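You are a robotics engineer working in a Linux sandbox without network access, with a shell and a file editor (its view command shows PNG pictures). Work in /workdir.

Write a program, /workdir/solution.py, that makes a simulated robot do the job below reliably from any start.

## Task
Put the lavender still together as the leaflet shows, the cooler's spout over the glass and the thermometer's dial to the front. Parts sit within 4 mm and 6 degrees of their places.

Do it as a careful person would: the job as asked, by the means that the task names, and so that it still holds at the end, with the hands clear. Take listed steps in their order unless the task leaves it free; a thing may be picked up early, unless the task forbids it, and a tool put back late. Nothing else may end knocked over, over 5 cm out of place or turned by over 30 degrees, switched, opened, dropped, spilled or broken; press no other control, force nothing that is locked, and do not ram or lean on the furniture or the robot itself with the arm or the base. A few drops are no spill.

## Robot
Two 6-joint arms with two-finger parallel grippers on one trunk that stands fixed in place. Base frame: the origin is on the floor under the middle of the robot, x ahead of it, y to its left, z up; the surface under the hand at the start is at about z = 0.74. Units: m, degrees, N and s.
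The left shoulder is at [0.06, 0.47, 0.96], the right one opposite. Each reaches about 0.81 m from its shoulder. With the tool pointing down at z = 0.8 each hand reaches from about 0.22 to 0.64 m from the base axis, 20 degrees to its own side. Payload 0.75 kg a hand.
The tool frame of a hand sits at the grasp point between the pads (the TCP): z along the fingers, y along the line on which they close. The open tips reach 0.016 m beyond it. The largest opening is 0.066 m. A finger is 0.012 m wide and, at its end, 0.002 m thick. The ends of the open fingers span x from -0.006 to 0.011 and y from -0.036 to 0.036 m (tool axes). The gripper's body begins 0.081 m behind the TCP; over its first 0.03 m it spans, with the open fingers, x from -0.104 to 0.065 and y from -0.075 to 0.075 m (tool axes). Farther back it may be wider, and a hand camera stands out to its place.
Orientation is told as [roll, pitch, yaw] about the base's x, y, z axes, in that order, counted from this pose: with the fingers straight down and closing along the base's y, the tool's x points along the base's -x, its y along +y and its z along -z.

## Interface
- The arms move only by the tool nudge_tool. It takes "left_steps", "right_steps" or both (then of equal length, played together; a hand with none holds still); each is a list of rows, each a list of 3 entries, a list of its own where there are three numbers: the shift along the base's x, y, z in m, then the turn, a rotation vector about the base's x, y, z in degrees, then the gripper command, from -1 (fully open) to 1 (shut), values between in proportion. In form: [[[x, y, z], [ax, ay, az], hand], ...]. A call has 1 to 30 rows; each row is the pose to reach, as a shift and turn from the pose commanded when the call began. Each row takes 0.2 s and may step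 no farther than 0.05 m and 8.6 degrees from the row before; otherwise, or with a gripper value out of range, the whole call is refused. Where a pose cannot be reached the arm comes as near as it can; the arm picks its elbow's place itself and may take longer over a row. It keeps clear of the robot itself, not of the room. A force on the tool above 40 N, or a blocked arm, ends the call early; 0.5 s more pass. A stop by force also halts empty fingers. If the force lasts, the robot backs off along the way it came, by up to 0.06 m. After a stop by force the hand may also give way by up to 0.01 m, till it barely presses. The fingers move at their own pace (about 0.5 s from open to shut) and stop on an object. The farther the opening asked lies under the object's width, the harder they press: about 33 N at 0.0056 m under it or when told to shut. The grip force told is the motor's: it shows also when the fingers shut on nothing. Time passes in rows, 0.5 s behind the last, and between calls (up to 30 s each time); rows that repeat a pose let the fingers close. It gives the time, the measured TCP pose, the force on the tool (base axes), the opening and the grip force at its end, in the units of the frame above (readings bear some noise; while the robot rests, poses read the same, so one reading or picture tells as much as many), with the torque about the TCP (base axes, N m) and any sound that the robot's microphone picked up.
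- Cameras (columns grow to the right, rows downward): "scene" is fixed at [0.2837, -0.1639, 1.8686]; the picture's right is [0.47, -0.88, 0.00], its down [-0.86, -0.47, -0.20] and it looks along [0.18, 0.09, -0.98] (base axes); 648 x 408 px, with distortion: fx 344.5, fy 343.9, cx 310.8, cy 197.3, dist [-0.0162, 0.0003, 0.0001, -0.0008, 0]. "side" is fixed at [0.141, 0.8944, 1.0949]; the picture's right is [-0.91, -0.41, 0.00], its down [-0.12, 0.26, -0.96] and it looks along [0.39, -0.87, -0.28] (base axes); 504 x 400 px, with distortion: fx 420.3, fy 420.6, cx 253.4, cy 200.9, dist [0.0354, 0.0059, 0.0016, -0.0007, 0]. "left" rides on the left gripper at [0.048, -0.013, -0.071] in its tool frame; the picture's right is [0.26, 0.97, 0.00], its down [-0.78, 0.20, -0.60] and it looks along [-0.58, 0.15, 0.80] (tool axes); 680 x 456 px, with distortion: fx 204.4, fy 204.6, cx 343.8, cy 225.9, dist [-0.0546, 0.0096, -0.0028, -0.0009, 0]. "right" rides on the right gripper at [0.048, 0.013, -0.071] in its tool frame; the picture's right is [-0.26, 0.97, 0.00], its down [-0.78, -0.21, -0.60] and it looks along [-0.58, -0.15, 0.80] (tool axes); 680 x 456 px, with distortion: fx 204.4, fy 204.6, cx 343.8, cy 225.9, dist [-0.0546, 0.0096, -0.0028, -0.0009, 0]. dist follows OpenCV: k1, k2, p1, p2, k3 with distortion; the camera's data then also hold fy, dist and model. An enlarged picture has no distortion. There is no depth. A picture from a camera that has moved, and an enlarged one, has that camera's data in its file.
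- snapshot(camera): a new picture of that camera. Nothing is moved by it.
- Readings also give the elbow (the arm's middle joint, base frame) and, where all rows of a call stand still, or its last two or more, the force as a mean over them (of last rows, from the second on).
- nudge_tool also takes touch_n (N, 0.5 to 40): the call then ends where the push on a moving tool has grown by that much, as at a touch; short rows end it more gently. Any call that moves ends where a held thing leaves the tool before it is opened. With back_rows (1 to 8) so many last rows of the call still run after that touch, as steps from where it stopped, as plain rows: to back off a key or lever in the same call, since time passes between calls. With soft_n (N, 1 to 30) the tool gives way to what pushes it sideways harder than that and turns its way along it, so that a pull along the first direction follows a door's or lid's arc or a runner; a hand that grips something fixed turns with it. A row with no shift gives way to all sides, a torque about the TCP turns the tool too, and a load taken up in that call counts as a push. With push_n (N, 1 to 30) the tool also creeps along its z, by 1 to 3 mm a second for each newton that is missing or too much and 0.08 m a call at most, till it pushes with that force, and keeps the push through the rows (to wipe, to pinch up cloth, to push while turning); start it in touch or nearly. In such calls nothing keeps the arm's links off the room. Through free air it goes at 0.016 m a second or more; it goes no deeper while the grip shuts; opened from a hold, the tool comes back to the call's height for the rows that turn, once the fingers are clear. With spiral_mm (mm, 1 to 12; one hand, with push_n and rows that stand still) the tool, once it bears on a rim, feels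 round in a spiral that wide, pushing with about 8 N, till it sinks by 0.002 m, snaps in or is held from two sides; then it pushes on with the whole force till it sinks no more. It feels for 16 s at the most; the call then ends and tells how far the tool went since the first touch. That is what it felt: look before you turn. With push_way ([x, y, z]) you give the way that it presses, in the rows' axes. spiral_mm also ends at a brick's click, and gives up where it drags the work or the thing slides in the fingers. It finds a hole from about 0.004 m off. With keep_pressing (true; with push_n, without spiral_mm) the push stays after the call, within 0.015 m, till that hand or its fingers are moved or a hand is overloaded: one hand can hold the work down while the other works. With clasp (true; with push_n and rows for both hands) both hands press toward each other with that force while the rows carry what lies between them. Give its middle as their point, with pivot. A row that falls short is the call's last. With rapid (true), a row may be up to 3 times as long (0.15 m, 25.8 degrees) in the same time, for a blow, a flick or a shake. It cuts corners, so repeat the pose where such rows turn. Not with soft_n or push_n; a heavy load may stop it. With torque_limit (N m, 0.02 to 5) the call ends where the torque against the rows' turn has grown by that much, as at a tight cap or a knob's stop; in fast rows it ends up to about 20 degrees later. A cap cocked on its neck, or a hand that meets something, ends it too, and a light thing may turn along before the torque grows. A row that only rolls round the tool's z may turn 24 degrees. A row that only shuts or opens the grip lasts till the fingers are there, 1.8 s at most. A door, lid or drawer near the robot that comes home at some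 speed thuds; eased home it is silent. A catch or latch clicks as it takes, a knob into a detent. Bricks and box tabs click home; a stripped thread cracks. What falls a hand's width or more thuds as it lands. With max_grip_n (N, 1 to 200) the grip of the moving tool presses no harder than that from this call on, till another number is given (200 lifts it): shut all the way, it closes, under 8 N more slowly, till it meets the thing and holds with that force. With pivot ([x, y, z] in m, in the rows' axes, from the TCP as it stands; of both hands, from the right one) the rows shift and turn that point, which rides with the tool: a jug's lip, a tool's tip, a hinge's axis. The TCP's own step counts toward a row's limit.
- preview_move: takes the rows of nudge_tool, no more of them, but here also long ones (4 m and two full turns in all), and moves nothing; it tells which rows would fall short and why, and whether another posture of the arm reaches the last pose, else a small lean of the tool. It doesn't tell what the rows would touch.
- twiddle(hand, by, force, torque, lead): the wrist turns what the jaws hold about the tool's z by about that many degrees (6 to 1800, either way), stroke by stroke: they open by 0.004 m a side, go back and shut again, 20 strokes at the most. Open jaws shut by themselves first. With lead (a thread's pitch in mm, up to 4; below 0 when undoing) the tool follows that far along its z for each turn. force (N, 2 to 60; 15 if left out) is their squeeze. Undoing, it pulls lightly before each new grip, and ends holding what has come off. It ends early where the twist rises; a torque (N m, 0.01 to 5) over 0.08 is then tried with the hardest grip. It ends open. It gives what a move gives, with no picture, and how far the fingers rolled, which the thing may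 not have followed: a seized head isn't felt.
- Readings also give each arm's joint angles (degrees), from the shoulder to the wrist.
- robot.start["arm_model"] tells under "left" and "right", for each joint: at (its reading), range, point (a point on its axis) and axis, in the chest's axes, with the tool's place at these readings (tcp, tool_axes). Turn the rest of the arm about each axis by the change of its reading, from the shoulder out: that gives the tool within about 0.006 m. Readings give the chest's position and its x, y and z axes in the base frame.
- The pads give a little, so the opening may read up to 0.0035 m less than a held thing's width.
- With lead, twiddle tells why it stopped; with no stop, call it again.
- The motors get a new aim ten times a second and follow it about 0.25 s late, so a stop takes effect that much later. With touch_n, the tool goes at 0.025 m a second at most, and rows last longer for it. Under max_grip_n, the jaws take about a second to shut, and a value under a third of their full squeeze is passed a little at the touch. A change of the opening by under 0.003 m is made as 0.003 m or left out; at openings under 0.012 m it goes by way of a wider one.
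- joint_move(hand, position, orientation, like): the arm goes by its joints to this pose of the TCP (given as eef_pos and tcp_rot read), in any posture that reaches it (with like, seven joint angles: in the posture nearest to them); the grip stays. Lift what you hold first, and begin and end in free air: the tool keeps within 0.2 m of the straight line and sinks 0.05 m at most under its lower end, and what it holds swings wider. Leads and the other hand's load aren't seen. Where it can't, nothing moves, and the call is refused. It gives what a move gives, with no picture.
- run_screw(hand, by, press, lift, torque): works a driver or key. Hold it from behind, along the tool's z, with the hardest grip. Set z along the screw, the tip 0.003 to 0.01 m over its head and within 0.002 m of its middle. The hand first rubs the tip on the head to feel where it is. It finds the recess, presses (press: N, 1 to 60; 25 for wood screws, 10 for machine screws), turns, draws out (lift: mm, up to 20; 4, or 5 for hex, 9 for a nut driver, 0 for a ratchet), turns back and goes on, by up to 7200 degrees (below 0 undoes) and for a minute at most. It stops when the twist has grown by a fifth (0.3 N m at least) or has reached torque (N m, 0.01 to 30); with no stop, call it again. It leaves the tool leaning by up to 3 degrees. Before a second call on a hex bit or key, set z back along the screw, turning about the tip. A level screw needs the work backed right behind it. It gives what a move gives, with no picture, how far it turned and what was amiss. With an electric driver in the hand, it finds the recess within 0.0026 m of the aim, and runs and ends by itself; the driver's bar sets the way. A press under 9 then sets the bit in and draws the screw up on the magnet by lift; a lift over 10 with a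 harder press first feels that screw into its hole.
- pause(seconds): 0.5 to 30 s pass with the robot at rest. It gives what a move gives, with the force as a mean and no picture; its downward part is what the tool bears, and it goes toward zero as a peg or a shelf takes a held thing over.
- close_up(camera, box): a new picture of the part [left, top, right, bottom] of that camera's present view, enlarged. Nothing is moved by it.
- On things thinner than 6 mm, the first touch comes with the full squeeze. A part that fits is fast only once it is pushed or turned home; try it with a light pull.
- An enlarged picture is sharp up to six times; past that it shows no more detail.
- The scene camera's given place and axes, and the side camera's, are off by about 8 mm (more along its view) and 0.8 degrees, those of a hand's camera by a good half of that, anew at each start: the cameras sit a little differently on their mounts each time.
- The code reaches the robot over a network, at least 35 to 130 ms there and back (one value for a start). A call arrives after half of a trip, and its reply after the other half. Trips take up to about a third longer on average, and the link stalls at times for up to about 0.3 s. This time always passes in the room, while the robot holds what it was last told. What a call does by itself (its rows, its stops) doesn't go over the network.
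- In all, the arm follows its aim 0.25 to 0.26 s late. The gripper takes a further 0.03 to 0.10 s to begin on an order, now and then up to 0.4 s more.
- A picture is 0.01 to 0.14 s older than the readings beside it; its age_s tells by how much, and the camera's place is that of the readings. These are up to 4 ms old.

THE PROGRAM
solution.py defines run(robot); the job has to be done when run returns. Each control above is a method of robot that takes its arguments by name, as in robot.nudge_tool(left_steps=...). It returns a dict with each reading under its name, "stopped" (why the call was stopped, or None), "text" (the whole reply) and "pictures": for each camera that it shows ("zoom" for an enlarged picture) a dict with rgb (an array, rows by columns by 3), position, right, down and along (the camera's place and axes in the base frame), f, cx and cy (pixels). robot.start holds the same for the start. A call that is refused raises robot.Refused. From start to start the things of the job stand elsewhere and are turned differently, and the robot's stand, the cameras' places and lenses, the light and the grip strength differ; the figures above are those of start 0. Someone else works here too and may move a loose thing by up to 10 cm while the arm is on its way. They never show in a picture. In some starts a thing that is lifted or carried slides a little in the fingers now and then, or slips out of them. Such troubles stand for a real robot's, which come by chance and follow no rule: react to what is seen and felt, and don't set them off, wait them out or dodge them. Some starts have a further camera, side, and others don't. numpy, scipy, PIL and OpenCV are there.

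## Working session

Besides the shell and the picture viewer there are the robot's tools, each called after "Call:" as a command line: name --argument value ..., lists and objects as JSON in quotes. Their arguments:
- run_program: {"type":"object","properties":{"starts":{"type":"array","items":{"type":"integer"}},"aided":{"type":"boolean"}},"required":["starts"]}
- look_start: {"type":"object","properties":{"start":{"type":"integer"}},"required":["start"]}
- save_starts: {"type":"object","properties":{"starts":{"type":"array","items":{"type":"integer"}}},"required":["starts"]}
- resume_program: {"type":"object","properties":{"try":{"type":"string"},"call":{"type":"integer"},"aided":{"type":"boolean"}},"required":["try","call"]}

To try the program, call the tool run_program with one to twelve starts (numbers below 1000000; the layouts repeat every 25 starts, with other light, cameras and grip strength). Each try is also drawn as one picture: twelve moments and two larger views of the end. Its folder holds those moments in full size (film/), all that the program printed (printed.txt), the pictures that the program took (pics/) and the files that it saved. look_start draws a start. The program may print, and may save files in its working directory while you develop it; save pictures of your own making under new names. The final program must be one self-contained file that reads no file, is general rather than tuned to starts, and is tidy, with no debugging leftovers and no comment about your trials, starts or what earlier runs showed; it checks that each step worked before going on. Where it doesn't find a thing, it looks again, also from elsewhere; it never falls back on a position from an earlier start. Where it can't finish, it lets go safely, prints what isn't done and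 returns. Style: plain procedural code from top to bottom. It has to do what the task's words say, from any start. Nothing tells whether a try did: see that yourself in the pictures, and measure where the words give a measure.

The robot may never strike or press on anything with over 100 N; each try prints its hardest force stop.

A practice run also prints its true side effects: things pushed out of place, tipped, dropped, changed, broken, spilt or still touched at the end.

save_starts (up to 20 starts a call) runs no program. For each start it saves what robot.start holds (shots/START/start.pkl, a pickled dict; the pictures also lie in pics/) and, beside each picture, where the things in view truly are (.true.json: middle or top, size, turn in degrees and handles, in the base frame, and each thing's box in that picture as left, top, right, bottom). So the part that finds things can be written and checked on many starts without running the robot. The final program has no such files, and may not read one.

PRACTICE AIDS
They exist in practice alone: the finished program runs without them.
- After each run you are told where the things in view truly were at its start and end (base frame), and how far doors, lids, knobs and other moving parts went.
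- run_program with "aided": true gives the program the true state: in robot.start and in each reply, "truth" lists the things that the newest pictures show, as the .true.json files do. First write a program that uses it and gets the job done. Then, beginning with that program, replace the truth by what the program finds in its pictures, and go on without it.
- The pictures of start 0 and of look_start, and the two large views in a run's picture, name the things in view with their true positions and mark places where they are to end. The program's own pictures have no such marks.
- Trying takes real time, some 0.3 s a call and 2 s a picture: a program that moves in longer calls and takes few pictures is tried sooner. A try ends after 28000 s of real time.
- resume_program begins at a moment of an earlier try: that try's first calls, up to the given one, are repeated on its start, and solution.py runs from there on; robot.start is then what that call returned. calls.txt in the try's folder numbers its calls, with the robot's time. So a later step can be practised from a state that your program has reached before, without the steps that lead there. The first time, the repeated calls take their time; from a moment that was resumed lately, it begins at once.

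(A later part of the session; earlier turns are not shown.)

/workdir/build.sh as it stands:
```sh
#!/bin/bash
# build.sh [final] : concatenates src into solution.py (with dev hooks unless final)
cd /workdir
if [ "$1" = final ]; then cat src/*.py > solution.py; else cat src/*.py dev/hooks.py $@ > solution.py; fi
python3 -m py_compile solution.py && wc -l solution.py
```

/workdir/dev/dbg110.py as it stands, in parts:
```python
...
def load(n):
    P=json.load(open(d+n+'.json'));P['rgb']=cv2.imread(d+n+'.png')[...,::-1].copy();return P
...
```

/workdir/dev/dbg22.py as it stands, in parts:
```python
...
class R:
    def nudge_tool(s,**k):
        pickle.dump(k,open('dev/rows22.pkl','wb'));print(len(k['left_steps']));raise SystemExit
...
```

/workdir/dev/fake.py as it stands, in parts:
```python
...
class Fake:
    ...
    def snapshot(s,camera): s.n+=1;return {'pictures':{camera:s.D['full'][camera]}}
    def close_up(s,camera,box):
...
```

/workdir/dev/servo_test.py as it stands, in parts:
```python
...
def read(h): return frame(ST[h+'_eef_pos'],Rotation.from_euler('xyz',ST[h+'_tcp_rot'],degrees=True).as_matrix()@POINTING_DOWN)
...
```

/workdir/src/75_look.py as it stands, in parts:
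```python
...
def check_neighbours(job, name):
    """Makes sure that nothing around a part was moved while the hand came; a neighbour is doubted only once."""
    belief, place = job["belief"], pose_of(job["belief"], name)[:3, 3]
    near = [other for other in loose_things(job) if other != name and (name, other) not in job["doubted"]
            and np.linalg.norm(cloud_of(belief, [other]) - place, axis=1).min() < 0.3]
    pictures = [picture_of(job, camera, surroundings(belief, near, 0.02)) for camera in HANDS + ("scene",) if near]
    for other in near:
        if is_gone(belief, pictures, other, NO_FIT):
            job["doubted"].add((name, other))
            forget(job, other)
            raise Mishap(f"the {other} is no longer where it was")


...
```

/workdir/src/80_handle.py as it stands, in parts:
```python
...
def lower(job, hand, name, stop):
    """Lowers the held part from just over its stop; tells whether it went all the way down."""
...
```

View /tmp/d90.png

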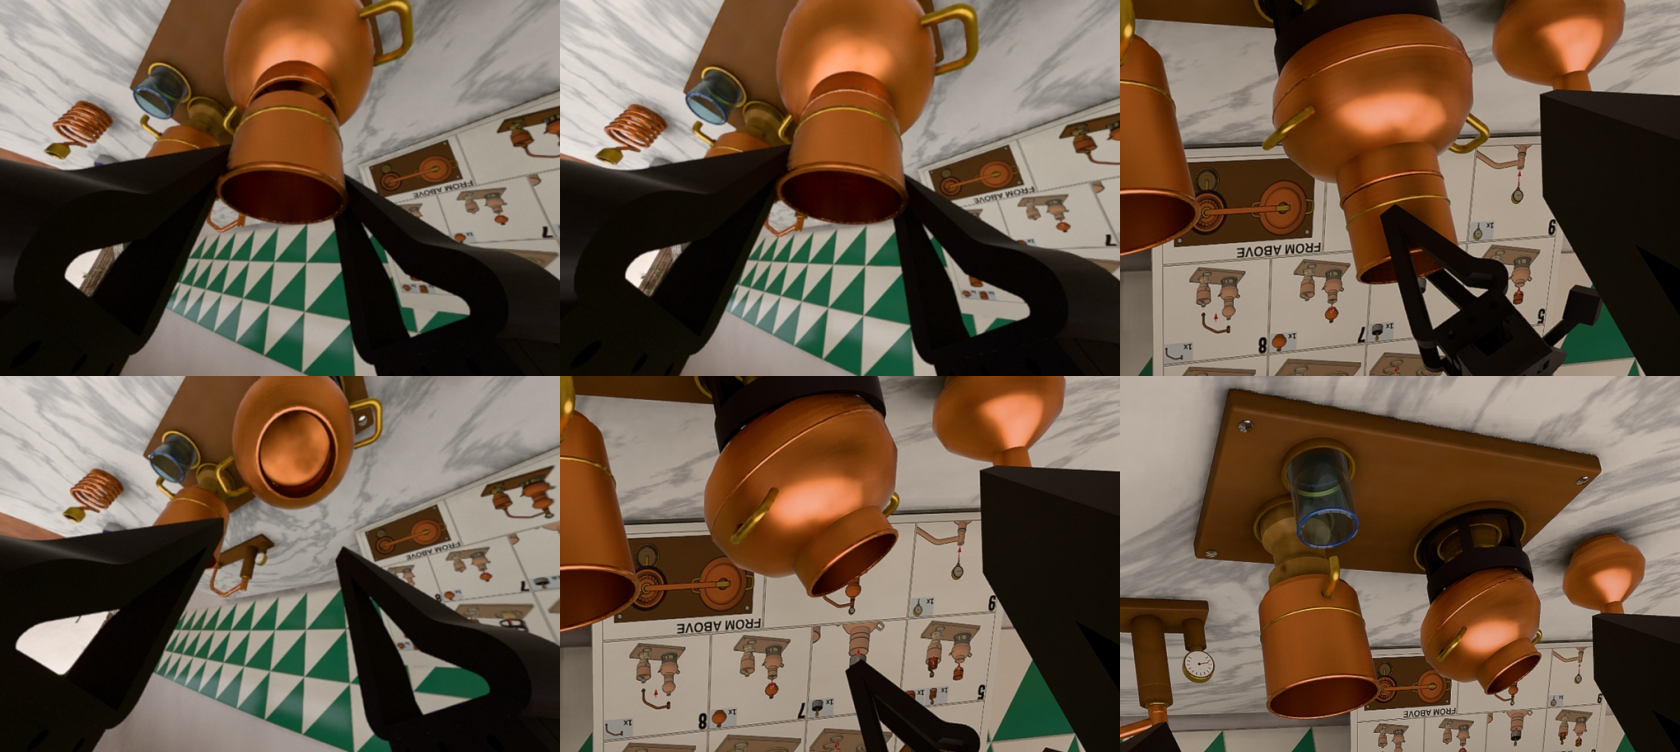

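```bash
cd /workdir && cat > solution.py <<'E'
import numpy as np
def show(robot,tag):
    r=robot.snapshot(camera='left')
    print(tag,r['t'] if 't' in r else '',[(t['name'][6:],t['centre'],t['tilt']) for t in r['truth'] if t['name'] in('still pot','still column')])
def run(robot):
    print(robot.start['text'][:300])
    show(robot,'start')
    robot.close_up(camera='right',box=[150,120,480,340])
    for k in range(8):
        r=robot.nudge_tool(left_steps=[[[-0.0004,0.0004,0.006],[0,0,0],-1]])
        print(r['left_eef_pos'],r['left_width'],r['left_contact_force'],r['text'][-150:].replace('\n',' ') if 'sound' in r['text'].lower() else '')
        show(robot,k)
E
```

```text
(no output)
```

Call:
resume_program --try "032_start90" --call 302 --aided true

```text
start 90: the program ran to its end; ended at 528 s after 18 calls; force stops 0; side effects: none; picture: runs/033_start90/film.png
truly, at the start (base frame, m): spirit burner middle [0.689, 0.309, 0.761], turned -72.0 degrees; stove ring middle [0.338, 0.422, 0.769], turned -59.0 degrees; still pot middle [0.369, 0.229, 0.784], turned 38.0 degrees; still column middle [0.511, 0.377, 0.765], turned -115.0 degrees; lavender sieve middle [0.451, -0.482, 0.771], turned -109.0 degrees; onion dome middle [0.544, 0.26, 0.783], turned -111.0 degrees; catch glass middle [0.63, -0.471, 0.766], turned -69.0 degrees; cooler pedestal middle [0.626, -0.365, 0.777], turned -73.0 degrees; cooler bucket middle [0.596, -0.242, 0.782], turned -61.0 degrees; cooling coil middle [0.4, -0.299, 0.792], turned -66.0 degrees; swan neck pipe middle [0.716, -0.272, 0.821], turned -89.0 degrees; dial thermometer middle [0.714, -0.141, 0.788], turned -89.0 degrees; pipe rest middle [0.716, -0.254, 0.79], turned -89.0 degrees
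truly, at the end (base frame, m): spirit burner middle [0.53, 0.085, 0.777], turned -82.0 degrees; stove ring middle [0.529, 0.085, 0.785], turned -18.0 degrees; still pot middle [0.531, 0.083, 0.853], turned 72.0 degrees; still column middle [0.524, 0.691, 0.768], turned 52.0 degrees; lavender sieve middle [0.451, -0.482, 0.771], turned -109.0 degrees; onion dome middle [0.544, 0.26, 0.783], turned -111.0 degrees; catch glass middle [0.467, -0.086, 0.782], turned -60.0 degrees; cooler pedestal middle [0.531, -0.085, 0.793], turned -63.0 degrees; cooler bucket middle [0.521, -0.084, 0.867], turned -89.0 degrees; cooling coil middle [0.4, -0.299, 0.792], turned -66.0 degrees; swan neck pipe middle [0.716, -0.272, 0.821], turned -89.0 degrees; dial thermometer middle [0.714, -0.141, 0.788], turned -89.0 degrees; leaflet middle [0.862, 0.289, 0.873], turned -84.0 degrees; pipe rest middle [0.716, -0.254, 0.79], turned -89.0 degrees
t: 519.4
left_eef_pos: [0.5297, 0.0871, 0.9257]
left_tcp_rot: [0.8, -22.7, -51.1]
left_contact_force: [-3.4, 2.1, -1.5]
left_mean force: [-1.8, 1.4, -0.79]
left_wrist_torque: [-0.08, -0.22, -0.02]
left_width: 0.0656
left_gripper_force: 0.1
left_joint angles: [37.8, 38.7, 0.0, 60.3, 5.0, 58.8, -15.0]
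start  [('pot', [0.531, 0.083, 0.853], 20), ('column', [0.306, 0.412, 0.768], 90)]
[0.5297, 0.0871, 0.9284] 0.0656 [-6.1, 4.2, -2.4] 
0  [('pot', [0.531, 0.083, 0.853], 20), ('column', [0.395, 0.525, 0.768], 90)]
[0.5296, 0.087, 0.9315] 0.0656 [-4.3, 3.7, -3.7] 
1  [('pot', [0.531, 0.083, 0.853], 20), ('column', [0.449, 0.594, 0.768], 90)]
[0.529, 0.0873, 0.9333] 0.0656 [0.2, 0.1, -3.2] 
2  [('pot', [0.531, 0.083, 0.853], 20), ('column', [0.488, 0.645, 0.768], 90)]
[0.5284, 0.0877, 0.9352] 0.0656 [-0.5, -0.6, -4.0] 
3  [('pot', [0.531, 0.083, 0.853], 20), ('column', [0.513, 0.677, 0.768], 90)]
[0.5278, 0.088, 0.9405] 0.0656 [0.8, -1.9, -5.2] 
4  [('pot', [0.531, 0.083, 0.853], 20), ('column', [0.524, 0.691, 0.768], 90)]
[0.5277, 0.0884, 0.9464] 0.0656 [1.9, -1.2, -5.2] 
5  [('pot', [0.531, 0.083, 0.853], 20), ('column', [0.524, 0.691, 0.768], 90)]
[0.5273, 0.0887, 0.953] 0.0656 [1.6, -1.1, -5.5] 
6  [('pot', [0.531, 0.083, 0.853], 20), ('column', [0.524, 0.691, 0.768], 90)]
[0.5273, 0.0887, 0.9585] 0.0656 [1.2, -1.4, -5.2] 
7  [('pot', [0.531, 0.083, 0.853], 20), ('column', [0.524, 0.691, 0.768], 90)]
```

```bash
cd /workdir && cat > solution.py <<'E'
import numpy as np
def show(robot,tag):
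    r=robot.snapshot(camera='left')
    print(tag,[(t['name'][6:],t['centre'],t['tilt']) for t in r['truth'] if t['name'] in('still pot','still column')])
def run(robot):
    show(robot,'start')
    for k in range(4):
        r=robot.pause(seconds=0.5);print(r['t'],r['left_eef_pos'],r['left_width'],r['left_gripper_force'],r['text'][-100:].replace('\n',' '))
        show(robot,k)
    for k in range(3):
        r=robot.nudge_tool(left_steps=[[[0,0,0],[0,0,0],-1]])
        print(r['t'],r['left_eef_pos'],r['left_width'],r['left_contact_force'],r['text'][-100:].replace('\n',' '))
        show(robot,k)
E
cat runs/033_start90/printed.txt | sed -n 1,14p | cut -c1-200
```

```text
t: 519.4
left_eef_pos: [0.5297, 0.0871, 0.9257]
left_tcp_rot: [0.8, -22.7, -51.1]
left_contact_force: [-3.4, 2.1, -1.5]
left_mean force: [-1.8, 1.4, -0.79]
left_wrist_torque: [-0.08, -0.22, -0.02]
left_width: 0.0656
left_gripper_force: 0.1
left_joint angles: [37.8, 38.7, 0.0, 60.3, 5.0, 58.8, -15.0]
start  [('pot', [0.531, 0.083, 0.853], 20), ('column', [0.306, 0.412, 0.768], 90)]
[0.5297, 0.0871, 0.9284] 0.0656 [-6.1, 4.2, -2.4] 
0  [('pot', [0.531, 0.083, 0.853], 20), ('column', [0.395, 0.525, 0.768], 90)]
[0.5296, 0.087, 0.9315] 0.0656 [-4.3, 3.7, -3.7] 
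1  [('pot', [0.531, 0.083, 0.853], 20), ('column', [0.449, 0.594, 0.768], 90)]
```

Call:
resume_program --try "032_start90" --call 301 --aided true

```text
start 90: the program ran to its end; ended at 525 s after 15 calls; force stops 0; side effects: none; picture: runs/034_start90/film.png
truly, at the start (base frame, m): spirit burner middle [0.689, 0.309, 0.761], turned -72.0 degrees; stove ring middle [0.338, 0.422, 0.769], turned -59.0 degrees; still pot middle [0.369, 0.229, 0.784], turned 38.0 degrees; still column middle [0.511, 0.377, 0.765], turned -115.0 degrees; lavender sieve middle [0.451, -0.482, 0.771], turned -109.0 degrees; onion dome middle [0.544, 0.26, 0.783], turned -111.0 degrees; catch glass middle [0.63, -0.471, 0.766], turned -69.0 degrees; cooler pedestal middle [0.626, -0.365, 0.777], turned -73.0 degrees; cooler bucket middle [0.596, -0.242, 0.782], turned -61.0 degrees; cooling coil middle [0.4, -0.299, 0.792], turned -66.0 degrees; swan neck pipe middle [0.716, -0.272, 0.821], turned -89.0 degrees; dial thermometer middle [0.714, -0.141, 0.788], turned -89.0 degrees; pipe rest middle [0.716, -0.254, 0.79], turned -89.0 degrees
truly, at the end (base frame, m): spirit burner middle [0.53, 0.085, 0.777], turned -82.0 degrees; stove ring middle [0.53, 0.086, 0.785], turned -30.0 degrees; still pot middle [0.53, 0.086, 0.85], turned 90.0 degrees; still column middle [0.53, 0.087, 0.911], turned -104.0 degrees; lavender sieve middle [0.451, -0.482, 0.771], turned -109.0 degrees; onion dome middle [0.544, 0.26, 0.783], turned -111.0 degrees; catch glass middle [0.467, -0.086, 0.782], turned -60.0 degrees; cooler pedestal middle [0.531, -0.085, 0.793], turned -63.0 degrees; cooler bucket middle [0.521, -0.084, 0.867], turned -89.0 degrees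; cooling coil middle [0.4, -0.299, 0.792], turned -66.0 degrees; swan neck pipe middle [0.716, -0.272, 0.821], turned -89.0 degrees; dial thermometer middle [0.714, -0.141, 0.788], turned -89.0 degrees; leaflet middle [0.862, 0.289, 0.873], turned -84.0 degrees; pipe rest middle [0.716, -0.254, 0.79], turned -89.0 degrees
start [('pot', [0.53, 0.086, 0.85], 0), ('column', [0.529, 0.087, 0.912], 0)]
517.5 [0.5302, 0.0872, 0.9256] 0.0546 19.6 est position: [-0.0, 0.0001, 0.9602] chest axes: [[1.0, 0.0, 0.0], [0.0, 1.0, 0.0], [0.0, 0.0, 1.0]]
0 [('pot', [0.53, 0.086, 0.85], 0), ('column', [0.53, 0.087, 0.912], 0)]
518.7 [0.5303, 0.0871, 0.9258] 0.0546 20.6 est position: [-0.0, 0.0001, 0.9602] chest axes: [[1.0, 0.0, 0.0], [0.0, 1.0, 0.0], [0.0, 0.0, 1.0]]
1 [('pot', [0.53, 0.086, 0.85], 0), ('column', [0.53, 0.087, 0.912], 0)]
520.0 [0.5303, 0.087, 0.9259] 0.0546 19.7 est position: [-0.0, 0.0001, 0.9602] chest axes: [[1.0, 0.0, 0.0], [0.0, 1.0, 0.0], [0.0, 0.0, 1.0]]
2 [('pot', [0.53, 0.086, 0.85], 0), ('column', [0.53, 0.087, 0.912], 0)]
521.3 [0.5304, 0.0869, 0.926] 0.0546 19.6 est position: [-0.0, 0.0001, 0.9602] chest axes: [[1.0, 0.0, 0.0], [0.0, 1.0, 0.0], [0.0, 0.0, 1.0]]
3 [('pot', [0.53, 0.086, 0.85], 0), ('column', [0.53, 0.087, 0.912], 0)]
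522.9 [0.5301, 0.0869, 0.9259] 0.0656 [-3.1, 2.9, -2.0] est position: [-0.0, 0.0001, 0.9602] chest axes: [[1.0, 0.0, 0.0], [0.0, 1.0, 0.0], [0.0, 0.0, 1.0]]
0 [('pot', [0.53, 0.086, 0.85], 0), ('column', [0.53, 0.087, 0.911], 0)]
523.9 [0.5301, 0.0869, 0.926] 0.0656 [-3.7, 2.8, -2.3] est position: [-0.0, 0.0001, 0.9602] chest axes: [[1.0, 0.0, 0.0], [0.0, 1.0, 0.0], [0.0, 0.0, 1.0]]
1 [('pot', [0.53, 0.086, 0.85], 0), ('column', [0.53, 0.087, 0.911], 0)]
524.9 [0.5301, 0.0869, 0.926] 0.0656 [-2.3, 2.8, -1.3] est position: [-0.0, 0.0001, 0.9602] chest axes: [[1.0, 0.0, 0.0], [0.0, 1.0, 0.0], [0.0, 0.0, 1.0]]
2 [('pot', [0.53, 0.086, 0.85], 0), ('column', [0.53, 0.087, 0.911], 0)]
```

```bash
cd /workdir && cat > solution.py <<'E'
import time
def show(robot,tag):
    r=robot.snapshot(camera='left')
    print(tag,[(t['name'][6:],t['centre'],t['tilt']) for t in r['truth'] if t['name'] in('still pot','still column')])
def run(robot):
    time.sleep(0.5)
    r=robot.nudge_tool(left_steps=[[[0,0,0],[0,0,0],-1]]*5)
    print(r['t'],r['left_eef_pos'],r['left_width'],r['left_contact_force'],sorted(k for k in r if 'left' not in k and 'right' not in k))
    show(robot,'end')
E
grep -h "nudge" runs/032_start90/calls.txt | head -2; python3 - <<'E'
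import pickle,glob,re,numpy as np
# how long opening calls last, from the call before
for r in ['032_start90','032_start86','032_start28','032_start110']:
    T={int(l.split()[0]):float(l.split()[1]) for l in open('/workdir/runs/%s/calls.txt'%r) if l[0].isdigit()}
    L=open('/workdir/runs/%s/log.txt'%r).read().split('\n');D=pickle.load(open('/workdir/runs/%s/log.pkl'%r,'rb'))['servo']
    out=[]
    for a,b in zip(D,D[1:]):
        if a[1] and not b[1] and a[0]==b[0]: out.append('%s %.1f'%(a[1][:3],T[b[5]]-T[b[5]-1]))
    print(r,out)
E
```

```text
26 29.2 s nudge_tool
28 33.9 s nudge_tool
032_start90 ['bur 6.0', 'gla 2.3', 'sto 2.6', 'ped 2.3', 'pot 3.8', 'buc 2.8', 'col 3.3']
032_start86 ['bur 3.1', 'gla 3.2', 'sto 3.4', 'ped 3.3', 'pot 2.5', 'buc 3.2', 'col 2.9', 'coi 2.8', 'sie 2.7', 'sie 7.1', 'dom 2.5', 'pip 2.9', 'res 2.3', 'dia 2.4', 'res 3.0']
032_start28 ['bur 2.2', 'gla 2.4', 'sto 2.5', 'ped 3.1', 'pot 2.4', 'buc 2.8', 'col 2.4', 'coi 2.3', 'sie 2.3', 'sie 7.9', 'dom 2.5', 'pip 2.3', 'res 2.5', 'dia 2.2', 'res 2.1']
032_start110 ['bur 2.2', 'gla 2.3', 'sto 2.6', 'ped 2.3', 'pot 2.4', 'buc 2.6', 'col 2.3', 'coi 2.3', 'sie 2.1', 'sie 7.8', 'dom 2.5', 'pip 2.9', 'res 2.4', 'dia 2.3', 'res 2.2']
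```

Call:
resume_program --try "032_start90" --call 301 --aided true

```text
start 90: the program ran to its end; ended at 520 s after 2 calls; force stops 0; side effects: none; picture: runs/035_start90/film.png
truly, at the start (base frame, m): spirit burner middle [0.689, 0.309, 0.761], turned -72.0 degrees; stove ring middle [0.338, 0.422, 0.769], turned -59.0 degrees; still pot middle [0.369, 0.229, 0.784], turned 38.0 degrees; still column middle [0.511, 0.377, 0.765], turned -115.0 degrees; lavender sieve middle [0.451, -0.482, 0.771], turned -109.0 degrees; onion dome middle [0.544, 0.26, 0.783], turned -111.0 degrees; catch glass middle [0.63, -0.471, 0.766], turned -69.0 degrees; cooler pedestal middle [0.626, -0.365, 0.777], turned -73.0 degrees; cooler bucket middle [0.596, -0.242, 0.782], turned -61.0 degrees; cooling coil middle [0.4, -0.299, 0.792], turned -66.0 degrees; swan neck pipe middle [0.716, -0.272, 0.821], turned -89.0 degrees; dial thermometer middle [0.714, -0.141, 0.788], turned -89.0 degrees; pipe rest middle [0.716, -0.254, 0.79], turned -89.0 degrees
truly, at the end (base frame, m): spirit burner middle [0.53, 0.085, 0.777], turned -82.0 degrees; stove ring middle [0.53, 0.086, 0.785], turned -30.0 degrees; still pot middle [0.53, 0.086, 0.85], turned 90.0 degrees; still column middle [0.53, 0.087, 0.911], turned -104.0 degrees; lavender sieve middle [0.451, -0.482, 0.771], turned -109.0 degrees; onion dome middle [0.544, 0.26, 0.783], turned -111.0 degrees; catch glass middle [0.467, -0.086, 0.782], turned -60.0 degrees; cooler pedestal middle [0.531, -0.085, 0.793], turned -63.0 degrees; cooler bucket middle [0.521, -0.084, 0.867], turned -89.0 degrees; cooling coil middle [0.4, -0.299, 0.792], turned -66.0 degrees; swan neck pipe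 middle [0.716, -0.272, 0.821], turned -89.0 degrees; dial thermometer middle [0.714, -0.141, 0.788], turned -89.0 degrees; leaflet middle [0.862, 0.289, 0.873], turned -84.0 degrees; pipe rest middle [0.716, -0.254, 0.79], turned -89.0 degrees
519.4 [0.5298, 0.0872, 0.9256] 0.0656 [-3.1, 2.0, -0.2] ['chest axes', 'chest position', 'pictures', 'stopped', 't', 'text', 'truth']
end [('pot', [0.53, 0.086, 0.85], 0), ('column', [0.53, 0.087, 0.911], 0)]
```

```bash
cd /workdir && sed -i 's/time.sleep(0.5)/time.sleep(0.53)/' solution.py
```

```text
(no output)
```

Call:
resume_program --try "032_start90" --call 301 --aided true

```text
start 90: the program ran to its end; ended at 520 s after 2 calls; force stops 0; side effects: none; picture: runs/036_start90/film.png
truly, at the start (base frame, m): spirit burner middle [0.689, 0.309, 0.761], turned -72.0 degrees; stove ring middle [0.338, 0.422, 0.769], turned -59.0 degrees; still pot middle [0.369, 0.229, 0.784], turned 38.0 degrees; still column middle [0.511, 0.377, 0.765], turned -115.0 degrees; lavender sieve middle [0.451, -0.482, 0.771], turned -109.0 degrees; onion dome middle [0.544, 0.26, 0.783], turned -111.0 degrees; catch glass middle [0.63, -0.471, 0.766], turned -69.0 degrees; cooler pedestal middle [0.626, -0.365, 0.777], turned -73.0 degrees; cooler bucket middle [0.596, -0.242, 0.782], turned -61.0 degrees; cooling coil middle [0.4, -0.299, 0.792], turned -66.0 degrees; swan neck pipe middle [0.716, -0.272, 0.821], turned -89.0 degrees; dial thermometer middle [0.714, -0.141, 0.788], turned -89.0 degrees; pipe rest middle [0.716, -0.254, 0.79], turned -89.0 degrees
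truly, at the end (base frame, m): spirit burner middle [0.53, 0.085, 0.777], turned -82.0 degrees; stove ring middle [0.53, 0.086, 0.785], turned -30.0 degrees; still pot middle [0.53, 0.086, 0.85], turned 90.0 degrees; still column middle [0.53, 0.087, 0.911], turned -104.0 degrees; lavender sieve middle [0.451, -0.482, 0.771], turned -109.0 degrees; onion dome middle [0.544, 0.26, 0.783], turned -111.0 degrees; catch glass middle [0.467, -0.086, 0.782], turned -60.0 degrees; cooler pedestal middle [0.531, -0.085, 0.793], turned -63.0 degrees; cooler bucket middle [0.521, -0.084, 0.867], turned -89.0 degrees; cooling coil middle [0.4, -0.299, 0.792], turned -66.0 degrees; swan neck pipe middle [0.716, -0.272, 0.821], turned -89.0 degrees; dial thermometer middle [0.714, -0.141, 0.788], turned -89.0 degrees; leaflet middle [0.862, 0.289, 0.873], turned -84.0 degrees; pipe rest middle [0.716, -0.254, 0.79], turned -89.0 degrees
519.4 [0.5298, 0.0872, 0.9257] 0.0656 [-3.1, 2.0, -0.2] ['chest axes', 'chest position', 'pictures', 'stopped', 't', 'text', 'truth']
end [('pot', [0.53, 0.086, 0.85], 0), ('column', [0.53, 0.087, 0.911], 0)]
```

```bash
cd /workdir && sed -i 's/time.sleep(0.53)/time.sleep(0.46)/' solution.py
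```

```text
(no output)
```

Call:
resume_program --try "032_start90" --call 301 --aided true

```text
start 90: the program ran to its end; ended at 519 s after 2 calls; force stops 0; side effects: none; picture: runs/037_start90/film.png
truly, at the start (base frame, m): spirit burner middle [0.689, 0.309, 0.761], turned -72.0 degrees; stove ring middle [0.338, 0.422, 0.769], turned -59.0 degrees; still pot middle [0.369, 0.229, 0.784], turned 38.0 degrees; still column middle [0.511, 0.377, 0.765], turned -115.0 degrees; lavender sieve middle [0.451, -0.482, 0.771], turned -109.0 degrees; onion dome middle [0.544, 0.26, 0.783], turned -111.0 degrees; catch glass middle [0.63, -0.471, 0.766], turned -69.0 degrees; cooler pedestal middle [0.626, -0.365, 0.777], turned -73.0 degrees; cooler bucket middle [0.596, -0.242, 0.782], turned -61.0 degrees; cooling coil middle [0.4, -0.299, 0.792], turned -66.0 degrees; swan neck pipe middle [0.716, -0.272, 0.821], turned -89.0 degrees; dial thermometer middle [0.714, -0.141, 0.788], turned -89.0 degrees; pipe rest middle [0.716, -0.254, 0.79], turned -89.0 degrees
truly, at the end (base frame, m): spirit burner middle [0.53, 0.085, 0.777], turned -82.0 degrees; stove ring middle [0.53, 0.086, 0.785], turned -30.0 degrees; still pot middle [0.53, 0.086, 0.85], turned 90.0 degrees; still column middle [0.53, 0.087, 0.911], turned -104.0 degrees; lavender sieve middle [0.451, -0.482, 0.771], turned -109.0 degrees; onion dome middle [0.544, 0.26, 0.783], turned -111.0 degrees; catch glass middle [0.467, -0.086, 0.782], turned -60.0 degrees; cooler pedestal middle [0.531, -0.085, 0.793], turned -63.0 degrees; cooler bucket middle [0.521, -0.084, 0.867], turned -89.0 degrees; cooling coil middle [0.4, -0.299, 0.792], turned -66.0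 degrees; swan neck pipe middle [0.716, -0.272, 0.821], turned -89.0 degrees; dial thermometer middle [0.714, -0.141, 0.788], turned -89.0 degrees; leaflet middle [0.862, 0.289, 0.873], turned -84.0 degrees; pipe rest middle [0.716, -0.254, 0.79], turned -89.0 degrees
519.1 [0.5298, 0.0872, 0.9256] 0.0656 [-3.1, 2.0, -0.2] ['chest axes', 'chest position', 'pictures', 'stopped', 't', 'text', 'truth']
end [('pot', [0.53, 0.086, 0.85], 0), ('column', [0.53, 0.087, 0.911], 0)]
```

```bash
cd /workdir && grep -h NEIGH runs/032_start110/log.txt runs/032_start28/log.txt runs/032_start86/log.txt <(head -460 runs/032_start90/log.txt) | python3 -c "
import sys,numpy as np
true=[];sh=[[],[],[]]
for l in sys.stdin:
    a,b,c=l.split('|');t=a.split();p=lambda s:tuple(map(int,s.split(':')))
    true.append(p(t[3]))
    if true[-1][1]<50 or true[-1][0]<60: print(l.strip())
    for k,s in enumerate(b.split()): sh[k].append(p(s))
true=np.array(true);print(len(true),'unmoved: count pct',np.percentile(true[:,0],[0,5,50]),'fit pct',np.percentile(true[:,1],[0,1,5,50]))
for s in sh:
    s=np.array(s);print('moved: fit pct',np.percentile(s[:,1],[50,90,95,100]),'told at 20/30/35',[((s[:,1]<v)&(s[:,0]>15)).mean().round(2) for v in(20,30,35)])
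"; grep -B8 -A22 "MISHAP" runs/032_start28/log.txt | cut -c1-150 | grep -v look; grep -B1 -A3 "take burner" runs/032_start110/log.txt | cut -c1-150
```

```text
NEIGH glass pedestal 122:2 | 81:2 178:86 125:3 | each 40:7 46:2 36:0
NEIGH pedestal sieve 92:46 | 93:8 63:7 30:5 | each 62:60 0:0 32:20
108 unmoved: count pct [ 64.   113.05 325.  ] fit pct [ 2.   46.56 55.7  76.  ]
moved: fit pct [ 7. 17. 23. 36.] told at 20/30/35 [np.float64(0.91), np.float64(0.97), np.float64(0.99)]
moved: fit pct [ 4.  8.  9. 86.] told at 20/30/35 [np.float64(0.98), np.float64(0.99), np.float64(0.99)]
moved: fit pct [ 3.  7.  7. 26.] told at 20/30/35 [np.float64(0.99), np.float64(1.0), np.float64(1.0)]
   seated burner True [-0.2 -1.   0.5]
[74 140s] take_stock
   seated glass False [ 123.4 -349.1  -16.1]
[75 144s] take glass
   plan right 0.6 az29 t15 r0 -> az40 t14 r0 board [470.3 -83.3 756.1]
   NEIGH glass rest 481:81 | 475:9 476:3 521:5 | each 186:85 116:80 175:77
   NEIGH glass pedestal 122:2 | 81:2 178:86 125:3 | each 40:7 46:2 36:0
[81 156s] forget pedestal
   MISHAP 81 the pedestal is no longer where it was
[81 156s] free_hands
   opening 66.0 -> 65.6 force 0.0
   glide miss [-0.5  0.1 -1.5] F [-3.2, -0.6, -2.3]
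[84 163s] take_stock
   find pedestal True pedestal at [ 554.1 -356.1   -0. ] tilt 0.0 yaw -0 | est-true [4.1 1.9 0.5] foot 0 tilt 0 yaw -3.0
[88 166s] search_with_hands
   seated glass False [ 123.4 -349.1  -16.1]
[88 168s] take glass
   plan right 0.7 az49 t19 r0 -> az50 t19 r0 board [470.3 -83.3 756.1]
   NEIGH glass rest 541:80 | 533:36 506:5 512:3 | each 189:85 175:78 175:77
   NEIGH glass bucket 298:74 | 268:8 247:2 379:4 | each 171:77 41:75 87:65
   NEIGH glass coil 330:69 | 347:3 365:1 204:0 | each 259:59 0:0 81:80
   NEIGH glass sieve 118:55 | 100:11 150:3 34:0 | each 61:61 0:0 56:46
     refind 122 near 0.82 far 0.82
       glass at [ 596.8 -431.4    0. ] tilt 0.0 yaw 0 | est-true [ 5.8  2.6 -0. ] foot 0 tilt 0 yaw 7.0
   glide miss [-0.1 -0.6 -1.5] F [3.3, -1.2, -1.2]
   settle 0: 0.6,-1.5 -> 0.6,-1.5  trim [0.0, 0.0, 0.0, 0.0, 0.0, 0.0]
     refind 133 near 0.81 far 0.81
[44 87s] resting_places burner
[44 91s] take burner
   plan left 3.7 az-20 t24 r0 -> az-29 t25 r0 board [527.3  85.9 756.1]
   NEIGH burner stove 434:85 | 485:10 366:8 267:19 | each 0:0 248:86 186:83
   NEIGH burner pot 345:81 | 322:6 351:2 286:3 | each 0:0 208:82 137:80
```

```bash
cd /workdir && sed -i 's/if is_gone(belief, pictures, other, NO_FIT):/if is_gone(belief, pictures, other, POOR_FIT):/' src/75_look.py && ./build.sh final && diff old/solution030.py solution.py; awk 'length>120' solution.py | wc -l; python3 - <<'E'
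import ast,re
s=open('/workdir/solution.py').read();t=ast.parse(s)
names=[n.name for n in t.body if isinstance(n,(ast.FunctionDef,ast.ClassDef))]+[x.id for n in t.body if isinstance(n,ast.Assign) for g in n.targets for x in ast.walk(g) if isinstance(x,ast.Name)]
print('unused:',[n for n in names if len(re.findall(r'\b%s\b'%n,s))<2])
print('io/truth:',re.findall(r'\b(?:open\(|truth|pickle|sleep|import os)',s))
E
cp -r src old/src038; cp solution.py old/solution038.py; md5sum solution.py
```

```text
2048 solution.py
1574a1575,1599
> def loose_things(job):
>     return [name for name in things_in(job["belief"])
>             if name not in ["board"] + job["done"] + job["on rest"] and not burden_of(job, name)]
> 
> 
> def is_gone(belief, pictures, name, least):
>     """Whether the pictures show a thing's place, and the thing fits there less well than this."""
>     names = with_load(belief, name)
>     fits = fitted(loosened(belief, name, spread((1.5, 1.5, 0), 0)), pictures, names)[1]
>     return fit_of(fits, names) < least and sum(count for count, _ in fits.values()) > 15
> 
> 
> def check_neighbours(job, name):
>     """Makes sure that nothing around a part was moved while the hand came; a neighbour is doubted only once."""
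>     belief, place = job["belief"], pose_of(job["belief"], name)[:3, 3]
>     near = [other for other in loose_things(job) if other != name and (name, other) not in job["doubted"]
>             and np.linalg.norm(cloud_of(belief, [other]) - place, axis=1).min() < 0.3]
>     pictures = [picture_of(job, camera, surroundings(belief, near, 0.02)) for camera in HANDS + ("scene",) if near]
>     for other in near:
>         if is_gone(belief, pictures, other, POOR_FIT):
>             job["doubted"].add((name, other))
>             forget(job, other)
>             raise Mishap(f"the {other} is no longer where it was")
> 
> 
1579,1584c1604,1606
<     for name in things_in(job["belief"]):
<         if name != "board" and name not in job["done"] + job["on rest"] and not burden_of(job, name):
<             names = with_load(job["belief"], name)
<             fits = fitted(loosened(job["belief"], name, spread((1.5, 1.5, 0), 0)), [picture], names)[1]
<             if fit_of(fits, names) < FAIR_FIT and sum(count for count, _ in fits.values()) > 15:
<                 forget(job, name)
---
>     for name in loose_things(job):
>         if is_gone(job["belief"], [picture], name, FAIR_FIT):
>             forget(job, name)
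1705a1728
>     check_neighbours(job, name)
2019c2042
<            "on rest": list(ON_REST), "touched": set(), "done": [], "moves": [], "upset": False}
---
>            "on rest": list(ON_REST), "touched": set(), "doubted": set(), "done": [], "moves": [], "upset": False}
0
unused: ['run']
io/truth: []
972cc3b011ca512f4888b509dbf04481  solution.py
```

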